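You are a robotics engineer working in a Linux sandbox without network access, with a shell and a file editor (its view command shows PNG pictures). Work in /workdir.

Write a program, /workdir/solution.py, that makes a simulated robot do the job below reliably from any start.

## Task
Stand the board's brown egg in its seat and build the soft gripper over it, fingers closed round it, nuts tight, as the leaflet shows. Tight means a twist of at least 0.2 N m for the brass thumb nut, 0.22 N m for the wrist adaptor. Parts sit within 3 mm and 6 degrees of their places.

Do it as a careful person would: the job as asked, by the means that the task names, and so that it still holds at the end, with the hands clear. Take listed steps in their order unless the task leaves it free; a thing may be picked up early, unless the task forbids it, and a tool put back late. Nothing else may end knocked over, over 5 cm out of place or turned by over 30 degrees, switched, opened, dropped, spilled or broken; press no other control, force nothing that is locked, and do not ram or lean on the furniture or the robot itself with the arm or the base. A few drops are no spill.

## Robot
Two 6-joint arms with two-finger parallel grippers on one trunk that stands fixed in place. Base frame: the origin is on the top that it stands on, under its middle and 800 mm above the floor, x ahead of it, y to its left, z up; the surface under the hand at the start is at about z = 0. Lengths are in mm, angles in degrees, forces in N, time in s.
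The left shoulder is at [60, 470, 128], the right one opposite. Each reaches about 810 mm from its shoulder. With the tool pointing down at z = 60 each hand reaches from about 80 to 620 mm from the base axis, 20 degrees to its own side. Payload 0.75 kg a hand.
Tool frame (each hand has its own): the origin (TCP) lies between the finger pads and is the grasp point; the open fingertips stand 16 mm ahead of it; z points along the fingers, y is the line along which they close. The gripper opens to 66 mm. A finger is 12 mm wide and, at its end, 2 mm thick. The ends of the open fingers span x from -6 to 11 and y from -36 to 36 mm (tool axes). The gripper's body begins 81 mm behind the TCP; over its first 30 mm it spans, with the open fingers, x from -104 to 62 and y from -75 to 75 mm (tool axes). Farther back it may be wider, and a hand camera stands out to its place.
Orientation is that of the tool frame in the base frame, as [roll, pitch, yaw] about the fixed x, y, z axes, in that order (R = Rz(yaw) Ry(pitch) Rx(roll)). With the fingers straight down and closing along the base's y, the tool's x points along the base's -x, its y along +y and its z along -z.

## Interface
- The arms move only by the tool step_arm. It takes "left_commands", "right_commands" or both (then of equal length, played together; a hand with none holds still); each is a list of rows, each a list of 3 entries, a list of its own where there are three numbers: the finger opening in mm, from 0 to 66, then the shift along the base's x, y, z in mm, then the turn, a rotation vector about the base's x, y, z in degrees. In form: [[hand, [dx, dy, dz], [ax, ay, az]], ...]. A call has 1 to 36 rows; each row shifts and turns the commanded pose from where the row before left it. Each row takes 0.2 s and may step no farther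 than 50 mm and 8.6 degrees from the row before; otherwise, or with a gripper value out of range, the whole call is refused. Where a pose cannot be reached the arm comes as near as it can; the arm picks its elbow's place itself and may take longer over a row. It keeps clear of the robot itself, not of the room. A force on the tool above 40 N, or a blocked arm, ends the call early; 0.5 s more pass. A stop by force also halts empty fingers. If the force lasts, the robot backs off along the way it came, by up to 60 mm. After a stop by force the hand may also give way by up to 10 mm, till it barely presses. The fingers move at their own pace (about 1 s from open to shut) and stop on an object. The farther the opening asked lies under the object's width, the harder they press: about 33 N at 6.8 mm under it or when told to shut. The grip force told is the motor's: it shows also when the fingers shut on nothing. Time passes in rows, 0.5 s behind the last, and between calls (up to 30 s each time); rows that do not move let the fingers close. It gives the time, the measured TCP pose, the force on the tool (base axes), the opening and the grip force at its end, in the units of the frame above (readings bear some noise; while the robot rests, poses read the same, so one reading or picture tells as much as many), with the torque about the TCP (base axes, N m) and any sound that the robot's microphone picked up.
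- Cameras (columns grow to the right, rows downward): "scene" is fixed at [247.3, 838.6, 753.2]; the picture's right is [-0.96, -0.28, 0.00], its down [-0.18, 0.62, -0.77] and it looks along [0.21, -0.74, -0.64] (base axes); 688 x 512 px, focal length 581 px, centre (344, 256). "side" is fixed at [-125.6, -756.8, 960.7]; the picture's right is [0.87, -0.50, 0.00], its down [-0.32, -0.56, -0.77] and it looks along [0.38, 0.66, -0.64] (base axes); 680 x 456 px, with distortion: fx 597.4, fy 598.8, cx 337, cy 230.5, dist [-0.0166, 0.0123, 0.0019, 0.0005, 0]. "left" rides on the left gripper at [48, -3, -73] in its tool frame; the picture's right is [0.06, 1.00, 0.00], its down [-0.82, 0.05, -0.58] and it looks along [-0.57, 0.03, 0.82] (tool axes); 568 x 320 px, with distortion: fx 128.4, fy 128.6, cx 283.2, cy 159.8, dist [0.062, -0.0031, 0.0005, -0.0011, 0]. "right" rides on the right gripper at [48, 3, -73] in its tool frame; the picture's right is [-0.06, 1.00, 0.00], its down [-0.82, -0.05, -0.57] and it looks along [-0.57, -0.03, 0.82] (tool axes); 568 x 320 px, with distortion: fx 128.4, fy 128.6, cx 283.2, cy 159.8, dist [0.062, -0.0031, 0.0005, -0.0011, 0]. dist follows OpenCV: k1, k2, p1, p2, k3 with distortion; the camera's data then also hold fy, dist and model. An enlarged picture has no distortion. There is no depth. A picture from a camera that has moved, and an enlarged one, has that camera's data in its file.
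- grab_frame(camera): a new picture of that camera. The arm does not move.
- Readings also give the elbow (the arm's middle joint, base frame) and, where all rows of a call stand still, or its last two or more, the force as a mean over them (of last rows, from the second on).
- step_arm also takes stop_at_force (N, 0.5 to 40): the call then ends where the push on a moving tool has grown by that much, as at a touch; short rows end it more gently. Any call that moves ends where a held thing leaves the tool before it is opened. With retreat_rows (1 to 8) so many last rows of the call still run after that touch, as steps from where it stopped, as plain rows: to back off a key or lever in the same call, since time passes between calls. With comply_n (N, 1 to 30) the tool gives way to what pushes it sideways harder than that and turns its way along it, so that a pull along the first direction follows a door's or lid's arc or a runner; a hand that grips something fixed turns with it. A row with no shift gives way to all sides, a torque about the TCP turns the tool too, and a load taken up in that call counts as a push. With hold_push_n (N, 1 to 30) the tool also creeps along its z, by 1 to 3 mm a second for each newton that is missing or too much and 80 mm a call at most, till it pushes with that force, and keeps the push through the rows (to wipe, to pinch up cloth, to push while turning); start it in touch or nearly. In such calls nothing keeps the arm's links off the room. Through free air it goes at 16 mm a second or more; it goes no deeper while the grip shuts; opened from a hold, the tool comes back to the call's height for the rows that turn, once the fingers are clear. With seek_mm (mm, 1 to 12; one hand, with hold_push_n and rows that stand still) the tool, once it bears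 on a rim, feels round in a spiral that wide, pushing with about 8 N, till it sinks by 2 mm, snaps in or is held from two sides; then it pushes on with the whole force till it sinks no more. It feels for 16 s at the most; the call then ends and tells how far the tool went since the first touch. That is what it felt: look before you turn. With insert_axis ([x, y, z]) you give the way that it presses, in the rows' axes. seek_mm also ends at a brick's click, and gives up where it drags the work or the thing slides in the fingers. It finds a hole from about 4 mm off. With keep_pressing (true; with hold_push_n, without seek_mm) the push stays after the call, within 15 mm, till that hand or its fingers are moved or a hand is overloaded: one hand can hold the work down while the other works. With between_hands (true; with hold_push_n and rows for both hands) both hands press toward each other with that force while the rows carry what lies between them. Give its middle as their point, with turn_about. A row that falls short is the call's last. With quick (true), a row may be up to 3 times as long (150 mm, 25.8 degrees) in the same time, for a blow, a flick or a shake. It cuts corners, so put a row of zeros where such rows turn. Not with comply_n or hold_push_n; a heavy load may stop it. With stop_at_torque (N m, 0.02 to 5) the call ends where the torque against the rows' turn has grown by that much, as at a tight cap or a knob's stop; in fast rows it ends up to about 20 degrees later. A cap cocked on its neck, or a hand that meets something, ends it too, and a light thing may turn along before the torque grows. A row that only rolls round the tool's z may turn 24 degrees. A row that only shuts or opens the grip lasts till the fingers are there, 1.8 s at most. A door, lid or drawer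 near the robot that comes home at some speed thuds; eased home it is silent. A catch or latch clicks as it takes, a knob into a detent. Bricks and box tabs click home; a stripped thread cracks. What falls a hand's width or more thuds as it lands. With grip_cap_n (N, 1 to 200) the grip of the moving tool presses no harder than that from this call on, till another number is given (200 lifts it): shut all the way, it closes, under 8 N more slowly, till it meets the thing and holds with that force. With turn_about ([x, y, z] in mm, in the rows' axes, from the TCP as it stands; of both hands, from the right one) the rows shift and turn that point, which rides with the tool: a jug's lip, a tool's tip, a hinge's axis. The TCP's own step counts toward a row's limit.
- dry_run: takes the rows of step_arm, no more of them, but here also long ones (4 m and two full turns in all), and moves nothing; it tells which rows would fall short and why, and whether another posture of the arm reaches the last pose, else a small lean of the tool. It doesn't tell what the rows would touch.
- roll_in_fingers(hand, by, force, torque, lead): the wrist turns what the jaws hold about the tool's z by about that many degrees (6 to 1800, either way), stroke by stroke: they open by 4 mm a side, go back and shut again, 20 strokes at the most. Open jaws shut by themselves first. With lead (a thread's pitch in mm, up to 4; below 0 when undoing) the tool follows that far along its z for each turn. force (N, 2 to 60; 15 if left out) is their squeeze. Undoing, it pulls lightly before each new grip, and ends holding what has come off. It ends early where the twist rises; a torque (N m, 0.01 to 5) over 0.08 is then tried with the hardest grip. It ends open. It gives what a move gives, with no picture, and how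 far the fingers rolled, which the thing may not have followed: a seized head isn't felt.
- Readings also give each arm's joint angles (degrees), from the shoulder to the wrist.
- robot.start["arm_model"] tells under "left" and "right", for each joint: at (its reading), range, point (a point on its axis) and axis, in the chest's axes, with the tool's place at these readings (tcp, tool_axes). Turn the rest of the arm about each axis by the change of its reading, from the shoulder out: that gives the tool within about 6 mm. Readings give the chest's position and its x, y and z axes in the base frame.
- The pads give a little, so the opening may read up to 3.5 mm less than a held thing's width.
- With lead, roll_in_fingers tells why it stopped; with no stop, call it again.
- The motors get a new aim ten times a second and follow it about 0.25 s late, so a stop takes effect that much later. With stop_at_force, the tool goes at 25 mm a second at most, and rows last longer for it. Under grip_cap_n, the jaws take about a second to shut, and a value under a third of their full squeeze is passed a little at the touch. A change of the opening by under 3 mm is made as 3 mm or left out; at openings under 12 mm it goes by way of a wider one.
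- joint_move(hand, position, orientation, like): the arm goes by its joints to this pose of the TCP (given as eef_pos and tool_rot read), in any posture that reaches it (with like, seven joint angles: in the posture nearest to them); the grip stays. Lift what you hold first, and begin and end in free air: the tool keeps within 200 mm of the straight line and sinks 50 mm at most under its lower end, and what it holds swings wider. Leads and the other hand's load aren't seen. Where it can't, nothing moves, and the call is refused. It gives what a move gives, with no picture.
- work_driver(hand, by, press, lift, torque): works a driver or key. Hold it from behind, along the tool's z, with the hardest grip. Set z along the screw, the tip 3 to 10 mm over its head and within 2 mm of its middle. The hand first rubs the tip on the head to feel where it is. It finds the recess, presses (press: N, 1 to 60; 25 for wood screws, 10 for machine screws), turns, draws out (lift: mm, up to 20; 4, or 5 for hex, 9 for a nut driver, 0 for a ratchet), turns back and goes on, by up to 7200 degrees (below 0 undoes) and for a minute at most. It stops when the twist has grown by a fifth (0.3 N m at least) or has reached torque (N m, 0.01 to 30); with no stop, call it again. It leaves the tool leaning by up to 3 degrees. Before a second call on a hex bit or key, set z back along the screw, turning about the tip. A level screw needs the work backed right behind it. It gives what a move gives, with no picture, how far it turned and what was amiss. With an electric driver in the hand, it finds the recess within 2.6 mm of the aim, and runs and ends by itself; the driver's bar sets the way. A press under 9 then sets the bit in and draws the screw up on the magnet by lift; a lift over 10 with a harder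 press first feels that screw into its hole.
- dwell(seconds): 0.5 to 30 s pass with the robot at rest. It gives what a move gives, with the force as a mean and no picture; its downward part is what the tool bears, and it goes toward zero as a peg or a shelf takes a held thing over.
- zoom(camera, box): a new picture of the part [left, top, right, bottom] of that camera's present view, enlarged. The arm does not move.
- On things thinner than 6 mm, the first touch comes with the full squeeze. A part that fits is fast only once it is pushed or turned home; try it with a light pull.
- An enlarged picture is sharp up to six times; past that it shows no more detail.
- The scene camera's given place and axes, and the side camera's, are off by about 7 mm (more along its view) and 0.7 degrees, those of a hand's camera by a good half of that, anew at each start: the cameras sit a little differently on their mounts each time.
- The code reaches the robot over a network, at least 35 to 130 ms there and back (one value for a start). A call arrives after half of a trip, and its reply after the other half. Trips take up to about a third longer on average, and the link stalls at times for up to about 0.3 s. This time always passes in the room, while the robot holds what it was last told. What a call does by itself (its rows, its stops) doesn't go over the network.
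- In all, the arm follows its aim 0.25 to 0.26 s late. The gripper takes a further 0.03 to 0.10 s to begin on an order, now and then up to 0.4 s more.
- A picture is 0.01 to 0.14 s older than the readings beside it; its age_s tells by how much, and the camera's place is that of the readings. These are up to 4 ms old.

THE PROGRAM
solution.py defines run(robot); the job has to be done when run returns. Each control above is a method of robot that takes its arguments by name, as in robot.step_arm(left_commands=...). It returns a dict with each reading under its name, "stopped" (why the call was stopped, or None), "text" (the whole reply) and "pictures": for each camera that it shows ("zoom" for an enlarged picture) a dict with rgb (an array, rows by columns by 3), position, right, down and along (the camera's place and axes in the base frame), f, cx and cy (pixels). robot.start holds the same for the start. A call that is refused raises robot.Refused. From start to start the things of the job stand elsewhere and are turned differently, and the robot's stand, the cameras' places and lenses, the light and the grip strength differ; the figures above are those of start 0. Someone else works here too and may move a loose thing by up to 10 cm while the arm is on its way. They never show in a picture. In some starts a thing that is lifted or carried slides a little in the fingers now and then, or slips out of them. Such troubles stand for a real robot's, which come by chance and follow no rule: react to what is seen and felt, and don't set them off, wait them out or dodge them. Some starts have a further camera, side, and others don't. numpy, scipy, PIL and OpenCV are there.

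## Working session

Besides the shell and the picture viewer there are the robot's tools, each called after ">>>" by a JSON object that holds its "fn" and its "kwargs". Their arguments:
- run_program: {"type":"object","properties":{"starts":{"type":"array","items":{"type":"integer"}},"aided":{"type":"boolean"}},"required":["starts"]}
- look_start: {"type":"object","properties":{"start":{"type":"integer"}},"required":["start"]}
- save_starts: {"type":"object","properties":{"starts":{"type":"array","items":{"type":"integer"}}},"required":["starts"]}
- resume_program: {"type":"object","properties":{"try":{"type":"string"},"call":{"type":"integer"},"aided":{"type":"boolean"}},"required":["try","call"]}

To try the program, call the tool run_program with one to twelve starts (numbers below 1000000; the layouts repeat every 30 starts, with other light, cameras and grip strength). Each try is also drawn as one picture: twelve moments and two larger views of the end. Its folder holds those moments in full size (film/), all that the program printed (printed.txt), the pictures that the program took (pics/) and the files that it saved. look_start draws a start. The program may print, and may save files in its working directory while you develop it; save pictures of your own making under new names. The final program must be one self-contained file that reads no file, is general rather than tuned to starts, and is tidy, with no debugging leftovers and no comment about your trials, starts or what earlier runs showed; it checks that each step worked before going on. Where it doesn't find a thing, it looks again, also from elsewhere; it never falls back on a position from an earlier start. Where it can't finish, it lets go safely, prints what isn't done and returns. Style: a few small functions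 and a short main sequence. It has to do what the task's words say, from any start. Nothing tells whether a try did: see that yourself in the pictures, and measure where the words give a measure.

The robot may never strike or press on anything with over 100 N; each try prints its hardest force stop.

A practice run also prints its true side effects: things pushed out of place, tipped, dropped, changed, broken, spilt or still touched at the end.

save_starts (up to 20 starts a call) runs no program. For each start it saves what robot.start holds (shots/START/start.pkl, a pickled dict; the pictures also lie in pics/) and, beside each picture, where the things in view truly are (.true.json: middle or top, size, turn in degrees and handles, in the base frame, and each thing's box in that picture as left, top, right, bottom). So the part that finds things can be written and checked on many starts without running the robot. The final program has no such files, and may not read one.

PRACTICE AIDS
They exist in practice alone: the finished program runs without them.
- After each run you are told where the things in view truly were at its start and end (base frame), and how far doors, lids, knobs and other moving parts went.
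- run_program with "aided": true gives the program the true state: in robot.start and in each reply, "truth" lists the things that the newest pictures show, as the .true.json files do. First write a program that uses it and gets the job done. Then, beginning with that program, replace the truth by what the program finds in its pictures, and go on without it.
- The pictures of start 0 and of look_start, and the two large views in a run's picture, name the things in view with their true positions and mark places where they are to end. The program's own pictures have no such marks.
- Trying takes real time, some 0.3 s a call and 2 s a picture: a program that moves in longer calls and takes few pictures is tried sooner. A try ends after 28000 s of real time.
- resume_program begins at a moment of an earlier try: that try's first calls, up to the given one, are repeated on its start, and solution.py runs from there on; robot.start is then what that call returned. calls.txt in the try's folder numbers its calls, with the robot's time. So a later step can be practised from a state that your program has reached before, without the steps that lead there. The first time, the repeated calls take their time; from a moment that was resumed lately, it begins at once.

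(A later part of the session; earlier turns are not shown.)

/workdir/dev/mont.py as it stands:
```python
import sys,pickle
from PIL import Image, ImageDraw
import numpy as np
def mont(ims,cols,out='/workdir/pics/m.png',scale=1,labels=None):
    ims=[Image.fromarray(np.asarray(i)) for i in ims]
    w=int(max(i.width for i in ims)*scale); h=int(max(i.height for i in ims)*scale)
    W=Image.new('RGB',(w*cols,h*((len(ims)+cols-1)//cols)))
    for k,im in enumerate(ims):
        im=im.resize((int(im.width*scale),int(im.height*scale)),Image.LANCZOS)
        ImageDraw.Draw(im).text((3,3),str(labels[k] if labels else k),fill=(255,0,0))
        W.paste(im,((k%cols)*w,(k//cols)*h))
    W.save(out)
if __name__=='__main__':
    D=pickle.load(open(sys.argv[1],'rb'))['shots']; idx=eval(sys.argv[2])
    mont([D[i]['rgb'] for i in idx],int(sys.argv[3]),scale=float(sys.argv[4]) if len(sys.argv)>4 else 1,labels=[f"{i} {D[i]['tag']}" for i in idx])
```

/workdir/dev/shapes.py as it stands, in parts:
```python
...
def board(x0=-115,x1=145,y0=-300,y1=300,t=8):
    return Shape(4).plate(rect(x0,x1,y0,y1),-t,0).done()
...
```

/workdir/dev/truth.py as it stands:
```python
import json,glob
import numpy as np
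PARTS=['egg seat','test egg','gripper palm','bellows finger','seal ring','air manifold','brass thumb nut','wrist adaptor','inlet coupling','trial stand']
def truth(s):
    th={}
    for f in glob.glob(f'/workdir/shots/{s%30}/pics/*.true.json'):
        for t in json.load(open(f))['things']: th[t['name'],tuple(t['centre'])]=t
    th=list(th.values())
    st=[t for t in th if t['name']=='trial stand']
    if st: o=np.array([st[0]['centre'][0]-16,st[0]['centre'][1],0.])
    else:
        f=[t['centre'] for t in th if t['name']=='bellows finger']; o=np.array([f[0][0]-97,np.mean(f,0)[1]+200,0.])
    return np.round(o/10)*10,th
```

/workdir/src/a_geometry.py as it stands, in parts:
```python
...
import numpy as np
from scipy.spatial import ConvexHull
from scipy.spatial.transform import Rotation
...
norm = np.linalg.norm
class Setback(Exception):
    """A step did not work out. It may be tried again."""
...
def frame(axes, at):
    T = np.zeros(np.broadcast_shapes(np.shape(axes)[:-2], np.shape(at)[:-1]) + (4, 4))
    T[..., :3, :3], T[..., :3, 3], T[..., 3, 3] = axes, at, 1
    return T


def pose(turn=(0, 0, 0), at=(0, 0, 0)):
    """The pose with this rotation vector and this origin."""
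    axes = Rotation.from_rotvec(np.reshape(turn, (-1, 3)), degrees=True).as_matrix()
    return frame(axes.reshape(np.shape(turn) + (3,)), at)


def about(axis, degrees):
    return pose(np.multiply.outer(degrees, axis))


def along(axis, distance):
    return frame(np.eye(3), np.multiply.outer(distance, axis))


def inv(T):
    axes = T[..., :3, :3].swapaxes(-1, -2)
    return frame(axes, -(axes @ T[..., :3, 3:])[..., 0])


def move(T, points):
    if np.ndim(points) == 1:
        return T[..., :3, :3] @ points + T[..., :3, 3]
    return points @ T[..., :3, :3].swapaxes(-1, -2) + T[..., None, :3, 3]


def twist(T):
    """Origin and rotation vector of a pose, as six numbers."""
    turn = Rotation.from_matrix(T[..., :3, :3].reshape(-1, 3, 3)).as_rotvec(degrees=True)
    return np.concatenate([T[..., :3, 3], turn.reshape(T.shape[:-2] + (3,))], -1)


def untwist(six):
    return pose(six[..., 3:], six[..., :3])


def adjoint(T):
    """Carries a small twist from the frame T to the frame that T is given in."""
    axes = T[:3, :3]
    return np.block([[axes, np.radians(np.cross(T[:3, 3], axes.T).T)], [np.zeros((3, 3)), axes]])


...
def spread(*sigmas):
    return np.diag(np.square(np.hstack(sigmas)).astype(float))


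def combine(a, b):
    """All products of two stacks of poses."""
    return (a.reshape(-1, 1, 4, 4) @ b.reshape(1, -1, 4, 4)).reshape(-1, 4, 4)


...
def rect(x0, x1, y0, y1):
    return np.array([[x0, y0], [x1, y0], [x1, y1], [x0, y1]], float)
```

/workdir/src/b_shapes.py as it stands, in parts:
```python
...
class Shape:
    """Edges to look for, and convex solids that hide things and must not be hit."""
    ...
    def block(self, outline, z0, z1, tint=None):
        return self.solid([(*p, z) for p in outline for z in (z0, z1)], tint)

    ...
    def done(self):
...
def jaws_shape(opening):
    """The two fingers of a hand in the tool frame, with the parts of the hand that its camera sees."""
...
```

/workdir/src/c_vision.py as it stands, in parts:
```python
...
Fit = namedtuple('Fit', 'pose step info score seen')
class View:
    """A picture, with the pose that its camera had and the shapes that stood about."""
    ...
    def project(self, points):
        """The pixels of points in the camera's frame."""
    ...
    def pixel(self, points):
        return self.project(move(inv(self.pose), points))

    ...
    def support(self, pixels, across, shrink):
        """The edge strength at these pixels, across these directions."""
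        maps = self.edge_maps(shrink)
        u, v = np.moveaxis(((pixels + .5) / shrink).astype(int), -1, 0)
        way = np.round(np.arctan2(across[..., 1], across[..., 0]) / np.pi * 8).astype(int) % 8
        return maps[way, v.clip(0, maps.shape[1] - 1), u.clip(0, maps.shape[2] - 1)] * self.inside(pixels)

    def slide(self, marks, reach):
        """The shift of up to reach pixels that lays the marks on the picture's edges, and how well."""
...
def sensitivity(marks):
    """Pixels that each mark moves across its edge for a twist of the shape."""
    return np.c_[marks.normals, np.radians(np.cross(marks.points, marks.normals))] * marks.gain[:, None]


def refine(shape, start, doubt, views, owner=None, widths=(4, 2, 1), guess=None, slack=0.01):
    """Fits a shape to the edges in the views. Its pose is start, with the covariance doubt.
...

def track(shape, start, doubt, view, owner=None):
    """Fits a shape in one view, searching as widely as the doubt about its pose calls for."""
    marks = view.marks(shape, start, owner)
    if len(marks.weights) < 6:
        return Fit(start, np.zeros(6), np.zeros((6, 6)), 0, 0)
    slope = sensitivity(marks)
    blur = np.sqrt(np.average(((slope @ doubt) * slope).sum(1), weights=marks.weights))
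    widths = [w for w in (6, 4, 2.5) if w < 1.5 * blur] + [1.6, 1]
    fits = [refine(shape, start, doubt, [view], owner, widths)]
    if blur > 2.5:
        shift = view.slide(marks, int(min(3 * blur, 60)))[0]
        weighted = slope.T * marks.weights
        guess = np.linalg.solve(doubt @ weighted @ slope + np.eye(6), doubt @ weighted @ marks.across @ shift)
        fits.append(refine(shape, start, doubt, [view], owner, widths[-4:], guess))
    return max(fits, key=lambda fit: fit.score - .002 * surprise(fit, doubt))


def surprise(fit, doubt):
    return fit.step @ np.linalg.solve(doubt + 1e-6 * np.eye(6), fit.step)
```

```bash
cd /workdir/src; python3 - <<'E'
s=open('c_vision.py').read()
a=s.index("def track("); b=s.index("def surprise")
s=s[:a]+'''def track(shape, start, doubt, view, owner=None):
    """Fits a shape in one view, searching as widely as the doubt about its pose calls for."""
    marks = view.marks(shape, start, owner)
    if len(marks.weights) < 6:
        return Fit(start, np.zeros(6), np.zeros((6, 6)), 0, 0)
    slope = sensitivity(marks)
    blur = np.sqrt(np.average(((slope @ doubt) * slope).sum(1), weights=marks.weights))
    widths = [w for w in (4, 2.5) if w < 1.5 * blur] + [1.6, 1]
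    draws = np.random.default_rng(0).multivariate_normal(np.zeros(6), doubt, 12 * (blur > 4), 'ignore')
    guesses = []
    for guess in np.r_[np.zeros((1, 6)), draws, -draws][:25 * (blur > 2)]:
        marks = view.marks(shape, start @ untwist(guess), owner)
        if len(marks.weights) > 5:
            slope = sensitivity(marks)
            shift, score = view.slide(marks, int(min(3.5 * blur, 60)))
            gain = doubt @ (slope.T * marks.weights)
            guesses.append((score, guess + np.linalg.solve(gain @ slope + np.eye(6), gain @ marks.across @ shift)))
    guesses = [None] + [guess for _, guess in sorted(guesses, key=lambda g: -g[0])[:3]]
    fits = [refine(shape, start, doubt, [view], owner, widths, guess) for guess in guesses]
    return max(fits, key=lambda fit: fit.score - .003 * surprise(fit, doubt))


'''+s[b:]
open('c_vision.py','w').write(s)
E
cat > d_belief.py <<'E'
# ------------------------------------------------------------------------------------------------ belief

class Thing:
    """Something rigid, placed in the frame of its parent, or in the base frame."""

    def __init__(self, shape, local, parent=None):
        self.shape, self.local, self.parent, self.span = shape, local, parent, slice(0)

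    def world(self):
        return self.local if self.parent is None else self.parent.world() @ self.local

    def slope(self):
        return np.eye(6)

    def nudge(self, step):
        self.local = self.local @ untwist(step)


class Belief:
    """A Kalman filter over the errors of all things, arms and cameras."""

    def __init__(self):
        self.nodes, self.cov = [], np.zeros((0, 0))

    def reset(self, node, doubt):
        """Takes a node in, or forgets what was learnt about its errors."""
        if node not in self.nodes:
            self.nodes.append(node)
            node.span = slice(len(self.cov), len(self.cov) + len(doubt))
            self.cov = np.pad(self.cov, (0, len(doubt)))
        self.cov[node.span] = self.cov[:, node.span] = 0
        return self.loosen(node, doubt)

    def loosen(self, node, doubt):
        self.cov[node.span, node.span] += doubt
        return node

    def slope(self, thing, other):
        """How the pose of a thing, seen from another, depends on all the errors."""
        slope, back = np.zeros((6, len(self.cov))), inv(thing.world())
        for node, sign in ((thing, 1), (other, -1)):
            while node is not None:
                slope[:, node.span] += sign * adjoint(back @ node.world()) @ node.slope()
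                node = node.parent
        return slope

    def doubt(self, thing, other):
        slope = self.slope(thing, other)
        return slope @ self.cov @ slope.T

    def learn(self, thing, camera, fit):
        """Takes in a fit that started from the present belief. No fit counts as exact."""
        slope, doubt = self.slope(thing, camera), self.doubt(thing, camera)
        floor = np.linalg.inv(np.eye(6) + fit.info @ loose(thing.shape.middle, .1, 12 / thing.shape.radius))
        pull = floor @ (fit.info @ fit.step + np.linalg.solve(doubt + 1e-8 * np.eye(6), fit.step))
        gain = self.cov @ slope.T @ np.linalg.inv(np.eye(6) + floor @ fit.info @ doubt)
        self.cov = self.cov - gain @ floor @ fit.info @ slope @ self.cov
        self.cov = (self.cov + self.cov.T) / 2
        for node in self.nodes:
            node.nudge(gain[node.span] @ pull)

    def adopt(self, thing, parent):
        """From now on the thing moves with this parent."""
        slope = self.slope(thing, parent)
        rows = slope @ self.cov
        self.cov[thing.span], self.cov[:, thing.span] = rows, rows.T
        self.cov[thing.span, thing.span] = rows @ slope.T
        thing.local, thing.parent = inv(np.eye(4) if parent is None else parent.world()) @ thing.world(), parent


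def loose(where, shift, turn):
    """The covariance of a pose that may shift, and may turn about a point or in a frame."""
    carry = adjoint(where if np.ndim(where) == 2 else pose(at=where))
    return carry @ spread(np.broadcast_to(shift, 3), np.broadcast_to(turn, 3)) @ carry.T


E
cat > e_arm.py <<'E'
# -------------------------------------------------------------------------------------------------- arms

UPPER_ARM, FOREARM, WRIST, BEND = 305.9, 300.0, 199.8, 11.31
LOW, HIGH = np.array([-100, -95, 33, -168, 14, -168]), np.array([100, 66, 165, 168, 121, 168])
FRICTION = np.array([.22, .55, .45, .12, .15, .22])
PLAY = np.array([.05, .06, .1, .12, .12, .15])
WIDEST = 66
HAND = Shape().block(rect(-22, 26, -76, 76), -100, -76).block(rect(-112, -30, -22, 22), -135, -90)
HAND = HAND.block(rect(24, 62, -10, 10), -100, -75).block(rect(-32, 32, -32, 32), -225, -100).done()
LINK = Shape().block(rect(-34, 34, -34, 34), -25, 320).done()


def spin(axis, degrees):
    """Like about(), for the y or z axis, and quicker."""
    i, j = (2, 0) if axis is Y else (0, 1)
    T = np.tile(np.eye(4), np.shape(degrees) + (1, 1))
    T[..., i, i] = T[..., j, j] = np.cos(np.radians(degrees))
    T[..., j, i] = np.sin(np.radians(degrees))
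    T[..., i, j] = -T[..., j, i]
    return T


def links(base, side, q):
    """The frames of upper arm, forearm and tool at the joint angles q."""
    q1, q2, q3, q4, q5, q6 = np.moveaxis(q, -1, 0)
    upper = base @ spin(Z, side * q1) @ spin(Y, q2 + BEND)
    fore = upper @ along(Z, UPPER_ARM) @ spin(Y, q3 - BEND)
    wrist = fore @ along(Z, FOREARM) @ spin(Z, side * q4) @ spin(Y, q5) @ spin(Z, side * q6)
    return upper, fore, wrist @ along(Z, WRIST)


def joint_angles(base, side, tool):
    """The joint angles for a pose of the tool, with the elbow up and the wrist bent forward."""
    tool = inv(base) @ tool
    x, y, z = np.moveaxis(move(tool, -WRIST * Z), -1, 0)
    cos = (x * x + y * y + z * z - UPPER_ARM ** 2 - FOREARM ** 2) / (2 * UPPER_ARM * FOREARM)
    elbow = np.arccos(np.clip(cos, -1, 1))
    lean = np.arctan2(np.hypot(x, y), z) - np.arctan2(FOREARM * np.sin(elbow), UPPER_ARM + FOREARM * np.cos(elbow))
    waist, lean, elbow = np.degrees([np.arctan2(y, x), lean, elbow])
    R = spin(Y, -lean - elbow) @ spin(Z, -waist) @ tool
    roll, pitch, turn = np.degrees([np.arctan2(R[..., 1, 2], R[..., 0, 2]), np.arccos(R[..., 2, 2].clip(-1, 1)),
                                    np.arctan2(R[..., 2, 1], -R[..., 2, 0])])
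    return np.stack([side * waist, lean - BEND, elbow + BEND, side * roll, pitch, side * turn], -1)


def leeway(q):
    """How far the joints are from the ends of their useful range."""
    return np.minimum(q - LOW, HIGH - q).min(-1)


@lru_cache(64)
def hand_spheres(opening):
    """Spheres that cover the hand, as x, y, z and radius in the tool frame."""
    finger = [(x, y, z, 0) for z in (15.5, 11, 6, 0, -7, -15) for y in (.1 * (15.5 - z), 2 + .44 * (15.5 - z))
              for x in np.linspace(-.8 - .36 * (15.5 - z), 9 + .22 * (15.5 - z), 3 + (z < 8) + (z < -3))]
    finger += [(x, y, z, r) for y, z, r, xs in ((12, -24, 9, (-8, 1, 11)), (16, -37, 11, (-12, 1, 13)),
                                                (20, -52, 16, (-14, 1, 16)), (22, -68, 18, (-7, 9))) for x in xs]
    fingers = [(x, side * (y + opening / 2), z, r) for x, y, z, r in finger for side in (1, -1)]
    rail = [(x, y, -89, 17) for x in (-8, 12) for y in np.linspace(-64, 64, 7)]
    cameras = [(52, 0, -85, 16), (32, 0, -95, 14), (-86, 0, -113, 32), (-50, 0, -106, 22)]
    return np.array(fingers + rail + cameras + [(0, 0, z, 40) for z in (-128, -165, -200)])


class Arm:
    """One arm: its motors' angles, and the errors that tell where its tool truly is."""

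    def __init__(self, robot, name):
        self.robot, self.name, self.side = robot, name, 1 if name == 'right' else -1
        chest = frame(np.array(robot.start['chest axes']).T, robot.start['chest position'])
        self.shoulder = pose(at=move(chest, np.array(robot.start['arm_model'][name]['point'][1])))
        self.errors = np.zeros(18)  # the shoulder's twist, the joints' offsets, the joints' passing play
        self.parent, self.span, self.load = None, slice(0), None
        self.lean, self.travel, self.opening, self.q = np.zeros(6), 0, WIDEST, None
        self.read(robot.start)

    def read(self, reply):
        axes = Rotation.from_euler('xyz', reply[self.name + '_tool_rot'], degrees=True).as_matrix()
        self.reading = frame(axes, reply[self.name + '_eef_pos'])
        self.q = joint_angles(self.shoulder, self.side, self.reading)
        self.width = float(np.clip(reply[self.name + '_grip_width'], 0, WIDEST))
        self.force = np.array(reply[self.name + '_wrist_force'])
        self.torque = np.array(reply[self.name + '_wrist_torque'])

    def frames(self, q, errors=None):
        errors = self.errors if errors is None else errors
        return links(self.shoulder @ untwist(errors[..., :6]), self.side, q + errors[..., 6:12] + errors[..., 12:])

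    def tool(self, q):
        return self.frames(q)[2]

    def joints(self, tool):
        base = self.shoulder @ untwist(self.errors[:6])
        return joint_angles(base, self.side, tool) - self.errors[6:12] - self.errors[12:]

    def world(self):
        return self.tool(self.q)

    def slope(self):
        return twist(inv(self.world()) @ self.frames(self.q, self.errors + .01 * np.eye(18))[2]).T / .01

    def nudge(self, step):
        self.errors = self.errors + step

    def bodies(self):
        upper, fore, tool = self.frames(self.q)
        return [(jaws_shape(round(self.width)), tool), (HAND, tool), (LINK, fore), (LINK, upper)]

    def spheres(self, q, opening, extra=np.zeros((0, 4))):
        """Centres and radii of spheres that cover the arm at each of the joint angles q."""
        _, fore, tool = self.frames(q)
        hand = np.r_[hand_spheres(round(opening)), extra]
        centres = np.concatenate([move(tool, hand[:, :3]), move(fore, np.outer(range(0, 300, 50), Z))], -2)
        return centres, np.r_[hand[:, 3], [42] * 6]

    def send(self, path, opening=None, rest=0, **options):
        """Runs through the joint angles of a path, a row each, and pushes each joint through its friction."""
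        self.opening = self.opening if opening is None else float(np.clip(opening, 0, WIDEST))
        path = np.reshape(path, (-1, 6))
        for part in np.array_split(path, len(path) // 30 + 1):
            before, steps = self.q, np.diff(np.r_[[self.q], part], axis=0)
            leans = [self.lean]
            for step in steps:
                leans.append(np.clip(leans[-1] + step / .06, -1, 1))
            aims = links(self.shoulder, self.side, np.r_[[before], part] + np.array(leans) * FRICTION)[2]
            shifts, turns = np.diff(aims[:, :3, 3], axis=0), twist(aims[1:] @ inv(aims[:-1]))[:, 3:]
            rows = [[self.opening, s.tolist(), t.tolist()] for s, t in zip(shifts, turns)]
            rows += [[self.opening, [0, 0, 0], [0, 0, 0]]] * rest
            reply = self.robot.step_arm(**{self.name + '_commands': rows}, **options)
            self.read(reply)
            self.lean, self.travel = leans[-1], self.travel + abs(steps).sum()
            if reply['stopped']:
                self.lean = np.zeros(6)
                return reply['stopped']
        return None

    def paced(self, waypoints, speed):
        """Joint angles through the waypoints, a row apart at this speed, starting and ending softly."""
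        waypoints = np.r_[[self.q], np.reshape(waypoints, (-1, 6))]
        fine = np.concatenate([np.linspace(a, b, 12, endpoint=False) for a, b in zip(waypoints, waypoints[1:])]
                              + [waypoints[-1:]])
        tools = self.tool(fine)
        steps = twist(inv(tools[:-1]) @ tools[1:])
        rows = np.max([norm(steps[:, :3], axis=1) / (.2 * speed), norm(steps[:, 3:], axis=1) / min(7, speed / 12),
                       abs(np.diff(fine, axis=0)).max(1) / 12], axis=0)
        rows = np.r_[0, np.cumsum(rows + 1e-9)]
        count = int(np.ceil(rows[-1]))
        pace = np.r_[.4, np.ones(count - 1), .6] if count > 2 else np.ones(count)
        marks = np.cumsum(pace) / pace.sum() * rows[-1]
        return np.stack([np.interp(marks, rows, column) for column in fine.T], 1)

    def line(self, goal):
        """Joint angles along a straight way of the tool."""
        here = self.world()
        return self.joints(here @ untwist(np.outer(np.linspace(.2, 1, 5), twist(inv(here) @ goal))))


E
cat > f_space.py <<'E'
# ------------------------------------------------------------------------------------------- free space

FAR = 25.0
FOAM = rect(-125, 275, -315, 400)
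SURROUNDINGS = Shape().block(rect(-900, 900, -1200, 1200), -200, -23).block(FOAM, -30, -8)
SURROUNDINGS = SURROUNDINGS.block(rect(-250, 300, 420, 1000), -30, 70).block(rect(420, 800, -500, 700), -30, 300)
SURROUNDINGS = SURROUNDINGS.block(rect(-150, 300, -900, -420), -30, 30).done()
TRUNK = Shape().rod(55, 0, 70).rod(35, 70, 700).rod(110, 0, 90, at=(60, 470)).rod(110, 0, 90, at=(60, -470)).done()


class Obstacles:
    """The convex solids of some placed shapes."""

    def __init__(self, bodies):
        self.solids = []
        for shape, T in bodies:
            for corners, faces in zip(shape.corners, shape.faces):
                corners = move(T, corners)
                self.solids.append((corners.min(0) - FAR, corners.max(0) + FAR, (faces @ inv(T)).astype('f')))

    def clearance(self, centres, radii):
        """The least gap of each set of spheres, up to FAR."""
        order = np.argsort((centres[..., 2] - radii).ravel())
        points, radii = centres.reshape(-1, 3)[order].astype('f'), np.resize(radii, order.shape)[order].astype('f')
        (x, y, z), gaps = points.T.copy(), np.full(len(points), FAR)
        bottoms = z - radii
        for low, high, planes in self.solids:
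            k = np.searchsorted(bottoms, high[2])
            near = np.flatnonzero((abs(x[:k] - (low[0] + high[0]) / 2) < (high[0] - low[0]) / 2 + radii[:k])
                                  & (abs(y[:k] - (low[1] + high[1]) / 2) < (high[1] - low[1]) / 2 + radii[:k]))
            if len(near):
                depth = (planes[:, :3] @ points[near].T + planes[:, 3:]).max(0)
                gaps[near] = np.minimum(gaps[near], depth - radii[near])
        gaps[order] = gaps.copy()
        return gaps.reshape(centres.shape[:-1]).min(-1, initial=FAR)


def effort(a, b):
    """About the seconds that an arm needs between two sets of joint angles."""
    return norm((a - b) / (25, 30, 40, 45, 40, 45), axis=-1)


def find_route(arm, goal, clearance, margin=18):
    """Waypoints to the goal that keep clear by the margin, or by what the two ends allow."""
    ends = np.array([arm.q, goal])
    tools, spare = arm.tool(ends), np.minimum(clearance(ends), margin) - 1.5

    def free(a, b):
        q = np.linspace(a, b, int(effort(a, b) * 16) + 3)
        away = norm(arm.tool(q)[:, None, :3, 3] - tools[:, :3, 3], axis=-1)
        return (clearance(q) >= np.minimum((spare + .2 * away).min(1), margin)).all()

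    if free(*ends):
        return ends[1:]
    rng = np.random.default_rng(0)
    raised = arm.joints(np.r_[combine(along(Z, [40, 90, 160]), tools), combine(tools, along(Z, [-40, -90]))])
    for count in (60, 240):
        between = ends[0] + rng.uniform(-.1, 1.1, (count, 6)) * (ends[1] - ends[0])
        nodes = np.r_[raised, between + rng.normal((0, -12, -5, 0, 0, 0), (10, 14, 16, 15, 15, 15), (count, 6))]
        nodes = nodes[leeway(nodes) > 0]
        nodes = np.r_[ends, nodes[clearance(nodes) > margin]]
        costs, checked = effort(nodes[:, None], nodes) + .3, set()
        while len(checked) < 3 * count:
            total, before = dijkstra(costs, indices=1, return_predecessors=True)
            if np.isinf(total[0]):
                break
            path = [0]
            while path[-1] != 1:
                path.append(before[path[-1]])
            for edge in zip(path, path[1:]):
                if edge not in checked and not free(*nodes[list(edge)]):
                    costs[edge] = costs[edge[::-1]] = np.inf
                checked.add(edge)
            if np.isfinite(costs[path[:-1], path[1:]]).all():
                return nodes[path[1:]]
    raise Setback(f'the {arm.name} arm has no free way')


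E
sed -i 's/^from scipy.spatial import ConvexHull/from scipy.sparse.csgraph import dijkstra\nfrom scipy.spatial import ConvexHull/' a_geometry.py
cat > g_cell.py <<'E'
# -------------------------------------------------------------------------------------------- work cell

BOARD_TOP = 23
PARKED = np.array([-8, -30, 95, 0, 95, 0.])
GAZE = pose((0, -6, 0), (48, 0, -73))


class Camera(Thing):
    """A camera, fixed in the room or riding on an arm."""

    def __init__(self, robot, name, arm=None):
        self.name, self.first = name, View(robot.start['pictures'][name])
        super().__init__(None, self.first.told if arm is None else inv(arm.reading) @ self.first.told, arm)
        self.mounts = [self.local]

    def box(self, centre, radius):
        """The part of the picture that shows a ball, at most six times enlarged."""
        size, middle = self.first.size, move(inv(self.world()), centre)
        pixels = self.first.project(middle + radius * np.r_[np.eye(3), -np.eye(3)])
        half = size / 2 * np.clip((np.ptp(pixels, axis=0) / size).max(), 1 / 6, 1)
        middle = np.clip((pixels.min(0) + pixels.max(0)) / 2, half, size - half)
        return np.r_[middle - half, middle + half].round(1).tolist()


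class Cell:
    """The robot with all that it knows of the things about it. It can look and move."""

    def __init__(self, robot):
        self.robot, self.belief, self.parts = robot, Belief(), []
        self.arms = [Arm(robot, name) for name in ('left', 'right')]
        self.fixed = [Camera(robot, name) for name in robot.start['pictures'] if name not in ('left', 'right')]
        for camera in self.fixed:
            self.belief.reset(camera, spread([8, 8, 12], [.8] * 3))
        for arm in self.arms:
            self.belief.reset(arm, spread([4] * 3, [.4, .4, .1], [.8, .8, .8, 2.5, 2.5, 2.5], PLAY))
            arm.camera = self.belief.reset(Camera(robot, arm.name, arm), spread([3.5] * 3, [.3] * 3))
            arm.jaws = self.belief.reset(Thing(None, np.eye(4), arm), np.zeros((6, 6)))
        self.board = Thing(BOARD, np.eye(4))
        self.stand = Thing(STAND, np.eye(4), self.board)

    def things(self):
        return [self.board, self.stand] + self.parts

    def other(self, arm):
        return self.arms[arm is self.arms[0]]

    def stamp(self, view, camera):
        """Gives a view the present beliefs about its camera and about what may block it."""
        view.camera, view.pose = camera, camera.world()
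        view.blockers = [(thing, thing.shape, thing.world()) for thing in self.things()]
        for arm in self.arms:
            view.blockers += [(arm.jaws, *body) for body in arm.bodies()[:1 if arm is camera.parent else 4]]
        return view

    def snap(self, camera, centre=None, radius=None):
        """A new picture: the whole of it, or a ball enlarged."""
        if centre is None:
            view = View(self.robot.grab_frame(camera=camera.name)['pictures'][camera.name])
        else:
            view = View(self.robot.zoom(camera=camera.name, box=camera.box(centre, radius))['pictures']['zoom'])
        arm = camera.parent
        if arm is not None:
            camera.mounts.append(inv(arm.reading) @ view.told)
            mount = camera.mounts[0] @ untwist(np.median(twist(inv(camera.mounts[0]) @ camera.mounts), 0))
            arm.q = joint_angles(arm.shoulder, arm.side, view.told @ inv(mount))
            kept, play = np.exp(-arm.travel / 25), slice(arm.span.stop - 6, arm.span.stop)
            arm.errors[12:], arm.travel = arm.errors[12:] * kept, 0
            self.belief.cov[play] *= kept
            self.belief.cov[:, play] *= kept
            self.belief.cov[play, play] += spread(PLAY) * (1 - kept ** 2)
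        return self.stamp(view, camera)

    def observe(self, thing, view, least=.5):
        """Looks for a thing where it is believed to be. Tells whether it was there, and learns from it."""
        camera = self.stamp(view, view.camera).camera
        if thing.shape is STATION:
            view.blockers = view.blockers[2:]
        doubt = self.belief.doubt(thing, camera)
        fit = track(thing.shape, thing.world(), doubt, view, thing)
        good = fit.score > least and fit.seen > 8 and surprise(fit, doubt) < 40
        if good:
            self.belief.learn(thing, camera, fit)
            self.stamp(view, camera)
        return good

    def obstacles(self, arm, without=()):
        bodies = [(t.shape, t.world()) for t in self.things() if t not in without and t is not arm.load]
        return Obstacles(bodies + self.other(arm).bodies() + [(SURROUNDINGS, self.board.world()), (TRUNK, pose())])

    def clearance(self, arm, opening=None, without=()):
        """A function that tells the free room of the arm and its load at given joint angles."""
        obstacles, load = self.obstacles(arm, without), np.zeros((0, 4))
        if arm.load is not None:
            load = np.pad(move(arm.load.local, arm.load.shape.points), ((0, 0), (0, 1)))
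        return lambda q: obstacles.clearance(*arm.spheres(q, arm.width if opening is None else opening, load))

    def go(self, arm, goal, speed=200, opening=None):
        """Takes the arm round all obstacles to these joint angles."""
        if abs(goal - arm.q).max() > .3:
            route = find_route(arm, goal, self.clearance(arm, max(arm.width, opening or 0)))
            if arm.send(arm.paced(route, speed), opening, rest=1) or abs(goal - arm.q).max() > 6:
                raise Setback(f'the {arm.name} arm did not get through')

    def park(self, arm):
        self.go(arm, PARKED)

    def viewpoints(self, arm, target, distance, tilts):
        """Free joint angles from which the hand's camera sees a point, and the directions that it looks from."""
        looks = combine(spin(Z, np.arange(0, 360, 30)), spin(Y, 180. - np.array(tilts)))
        looks = combine(looks, spin(Z, np.arange(0, 360, 45)))
        q = arm.joints(pose(at=target) @ looks @ along(Z, -distance) @ inv(GAZE))
        good = np.flatnonzero(leeway(q) > 2)
        good = good[self.clearance(arm)(q[good]) > 15]
        return q[good], -looks[good, :3, 2]

    def find_station(self):
        """Finds board and stand in the first pictures, and the cameras' errors with them."""
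        xs, ys, yaws = np.arange(200, 520, 6), np.arange(-330, 330, 6), np.arange(-12, 13, 3)
        places = np.stack(np.meshgrid(xs, ys, BOARD_TOP, indexing='ij'), -1)
        edges, votes = STATION.edges[::6], []
        edges = edges[edges[:, 8] >= 0]
        for turn in spin(Z, yaws):
            points, tangents = places + move(turn, edges[:, :3]), move(turn, edges[:, 3:6])
            votes.append(0)
            for view in [camera.first for camera in self.fixed]:
                pixels = view.pixel(points)
                across = (view.pixel(points + tangents) - pixels)[..., ::-1] * (1, -1)
                votes[-1] += cv2.dilate(view.support(pixels, across, 3).mean(-1), np.ones((5, 5)))
        k, i, j = np.unravel_index(np.argmax([cv2.blur(v, (5, 5)) for v in votes]), np.shape(votes))
        self.board.local = pose(yaws[k] * Z, places[i, j, 0])
        self.belief.reset(self.board, spread(15, 15, .1, .02, .02, 2))
        self.belief.reset(self.stand, spread(1.5, 1.5, .1, .05, .05, .8))
        station = self.belief.reset(Thing(STATION, np.eye(4), self.board), np.zeros((6, 6)))
        for arm in self.arms:
            arm.jaws.shape = jaws_shape(round(arm.width, 1))
            view = self.stamp(arm.camera.first, arm.camera)
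            self.observe(arm.jaws, view)
        return station


E
cat > ../build.py <<'E'
import glob,sys,os
here=os.path.dirname(os.path.abspath(__file__))
code=''.join(open(f).read() for f in sorted(glob.glob(here+'/src/[a-z]_*.py'))).rstrip()+'\n'
open(here+'/dev/sol.py','w').write(code)
if len(sys.argv)>1:
    extra=''.join('\n\n'+open(here+'/dev/'+f).read() for f in sys.argv[1:] if f!='final')
    open(here+'/solution.py','w').write(code+extra)
E
cd ..; python3 build.py; cd dev; cat > hooks.py <<'E'
# ---- development aids
import pickle, os, time as _time
def overlay(view, items, scale=1, colour=(0,255,0)):
    im = cv2.resize(view.rgb, None, fx=scale, fy=scale, interpolation=cv2.INTER_CUBIC)
    for k,(shape, T, owner) in enumerate(items):
        uv = np.round((view.marks(shape, T, owner).pixels + .5) * scale - .5).astype(int)
        im[uv[:,1].clip(0,im.shape[0]-1), uv[:,0].clip(0,im.shape[1]-1)] = colour[k] if isinstance(colour,list) else colour
    return im
class Fake:
    def __init__(s, start): s.start = start
E
cat > t11.py <<'E'
from sol import *
exec(open('hooks.py').read())
from truth import truth
from mont import mont
np.set_printoptions(suppress=True,linewidth=190,precision=1)
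import sol
_t=sol.track; last=[]
def tr(*a,**k):
    f=_t(*a,**k); last.append(f'{f.score:.2f}/{f.seen:.0f}/{surprise(f,a[2]):.0f}'); return f
sol.track=tr
for s in range(30):
    t0=_time.time(); last.clear()
    c=Cell(Fake(pickle.load(open(f'../shots/{s}/start.pkl','rb')))); st=c.find_station(); o=truth(s)[0]
    e0=twist(c.board.local)[[0,1,5]]-[*o[:2],0]
    for cam in c.fixed+[a.camera for a in c.arms]: c.observe(st,c.stamp(cam.first,cam))
    print(s,e0,twist(c.board.local)[[0,1,5]]-[*o[:2],0],' '.join(last),round(_time.time()-t0,1))
E
export OMP_NUM_THREADS=1; python3 t11.py
```

```text
0 [ 2. 26.  0.] [-0.4 -2.1 -0.2] 0.87/152/3 0.85/142/2 0.82/579/4 0.76/426/1 0.79/328/2 0.72/448/2 4.7
1 [8. 6. 0.] [ 4.1  1.4 -0. ] 0.87/138/3 0.85/137/3 0.81/554/1 0.80/584/0 0.81/382/1 0.78/439/3 4.3
2 [ 2. -4.  0.] [-2.7 -1.9 -0.4] 0.86/143/3 0.85/129/8 0.79/661/2 0.79/443/2 0.77/461/7 0.73/480/1 4.4
3 [-8. -6.  0.] [-4.  -4.3 -0. ] 0.87/151/4 0.88/135/4 0.82/598/1 0.81/453/0 0.82/274/4 0.77/420/3 4.3
4 [  8. -12.   0.] [-2.2 -5.8  0.3] 0.87/157/2 0.87/159/3 0.80/618/0 0.81/383/2 0.82/331/2 0.86/102/6 4.2
5 [-4.  0.  0.] [-0.2  1.5 -0.2] 0.87/148/1 0.86/154/6 0.82/403/1 0.76/634/0 0.73/413/8 0.73/394/1 4.4
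6 [ 2. -8.  0.] [-0.1  1.2  0.1] 0.88/150/2 0.84/139/6 0.81/719/0 0.76/370/1 0.77/332/1 0.73/453/1 4.2
7 [ 8. -4.  0.] [-0.6  5.7  0.3] 0.88/149/2 0.85/153/2 0.79/541/1 0.80/329/4 0.75/344/9 0.73/428/3 4.4
8 [16. 16.  0.] [-2.4 -1.1  0.1] 0.87/129/2 0.86/131/3 0.79/475/4 0.82/568/2 0.81/252/11 0.74/459/2 4.2
9 [2. 0. 0.] [ 1. -1.  0.] 0.88/152/2 0.87/149/6 0.75/620/3 0.73/578/2 0.77/382/2 0.75/507/5 4.2
10 [-2. -4.  0.] [-5.1  0.8  0.2] 0.87/142/3 0.87/161/5 0.80/652/1 0.80/376/2 0.82/426/0 0.75/461/4 4.5
11 [-16.  -2.   0.] [-4.1 -2.4 -0.1] 0.87/134/2 0.87/139/5 0.81/590/1 0.78/425/1 0.80/348/4 0.86/89/4 4.3
12 [2. 4. 0.] [-1.9  3.4  0.1] 0.88/158/6 0.86/128/5 0.81/582/0 0.76/598/1 0.77/348/1 0.75/466/3 4.3
13 [-4.  2.  0.] [ 3.5  3.3 -0.4] 0.85/146/0 0.87/152/2 0.81/640/1 0.79/362/2 0.75/330/10 0.76/467/2 4.4
14 [ 2. -2.  0.] [-3.4  2.8  0. ] 0.88/112/8 0.87/149/1 0.79/646/0 0.77/506/1 0.82/347/4 0.78/454/3 4.1
15 [8. 4. 0.] [-0.2  1.  -0.1] 0.86/150/4 0.87/124/3 0.77/718/1 0.82/312/1 0.76/351/2 0.75/457/1 4.1
16 [ 4. -2.  0.] [-1.4  4.  -0.2] 0.86/150/3 0.85/127/4 0.82/456/0 0.81/578/0 0.62/511/7 0.72/385/3 4.2
17 [-4.  6.  0.] [-0.3 -1.7  0.2] 0.87/126/4 0.85/157/3 0.81/553/3 0.79/563/1 0.82/324/2 0.74/438/5 4.3
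18 [14. -2.  0.] [ 1.   2.3 -0. ] 0.86/146/1 0.87/156/2 0.81/428/2 0.81/466/1 0.81/358/5 0.78/472/1 4.2
19 [-16.  14.   0.] [-3.1  2.1  0.1] 0.87/138/4 0.87/176/12 0.84/539/1 0.79/600/2 0.83/414/1 0.79/398/1 4.3
20 [-2.  0.  0.] [-3.  -2.5  0.2] 0.86/136/2 0.86/123/4 0.81/531/0 0.78/530/0 0.76/443/3 0.77/456/1 4.2
21 [8. 2. 0.] [ 3.  -0.8  0.1] 0.87/139/3 0.87/137/3 0.80/655/0 0.79/363/0 0.79/381/4 0.79/410/3 4.3
22 [-4. -4.  0.] [-2.7 -1.1 -0. ] 0.87/133/3 0.87/161/6 0.80/702/2 0.79/535/1 0.83/351/5 0.77/419/1 4.3
23 [ -4. -10.   0.] [-1.7  1.   0.1] 0.83/153/3 0.88/140/3 0.84/494/2 0.78/499/0 0.82/289/2 0.80/452/3 4.2
24 [ 2. 10.  0.] [-0.  -1.7  0.1] 0.86/162/5 0.87/155/4 0.83/520/3 0.80/383/2 0.78/387/3 0.76/420/1 4.3
25 [14. 14.  0.] [ 4.8  1.4 -0.2] 0.85/142/2 0.87/146/4 0.83/474/2 0.80/323/2 0.81/374/1 0.77/527/3 4.2
26 [2. 8. 0.] [-6.   2.6 -0.1] 0.86/154/2 0.85/147/3 0.78/399/1 0.82/611/1 0.81/370/1 0.77/391/7 4.3
27 [ 4. 10.  0.] [-1.9 -2.1 -0.2] 0.87/146/2 0.85/137/2 0.80/718/1 0.81/437/1 0.81/399/6 0.77/442/3 4.3
28 [4. 4. 0.] [-0.5  0.4 -0.2] 0.88/150/1 0.86/146/3 0.80/705/1 0.78/335/1 0.78/304/2 0.75/488/1 4.1
29 [ 4. -2.  0.] [-2.9  0.4 -0.2] 0.86/162/3 0.87/138/1 0.82/573/1 0.79/599/2 0.59/474/3 0.75/477/3 4.1
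```

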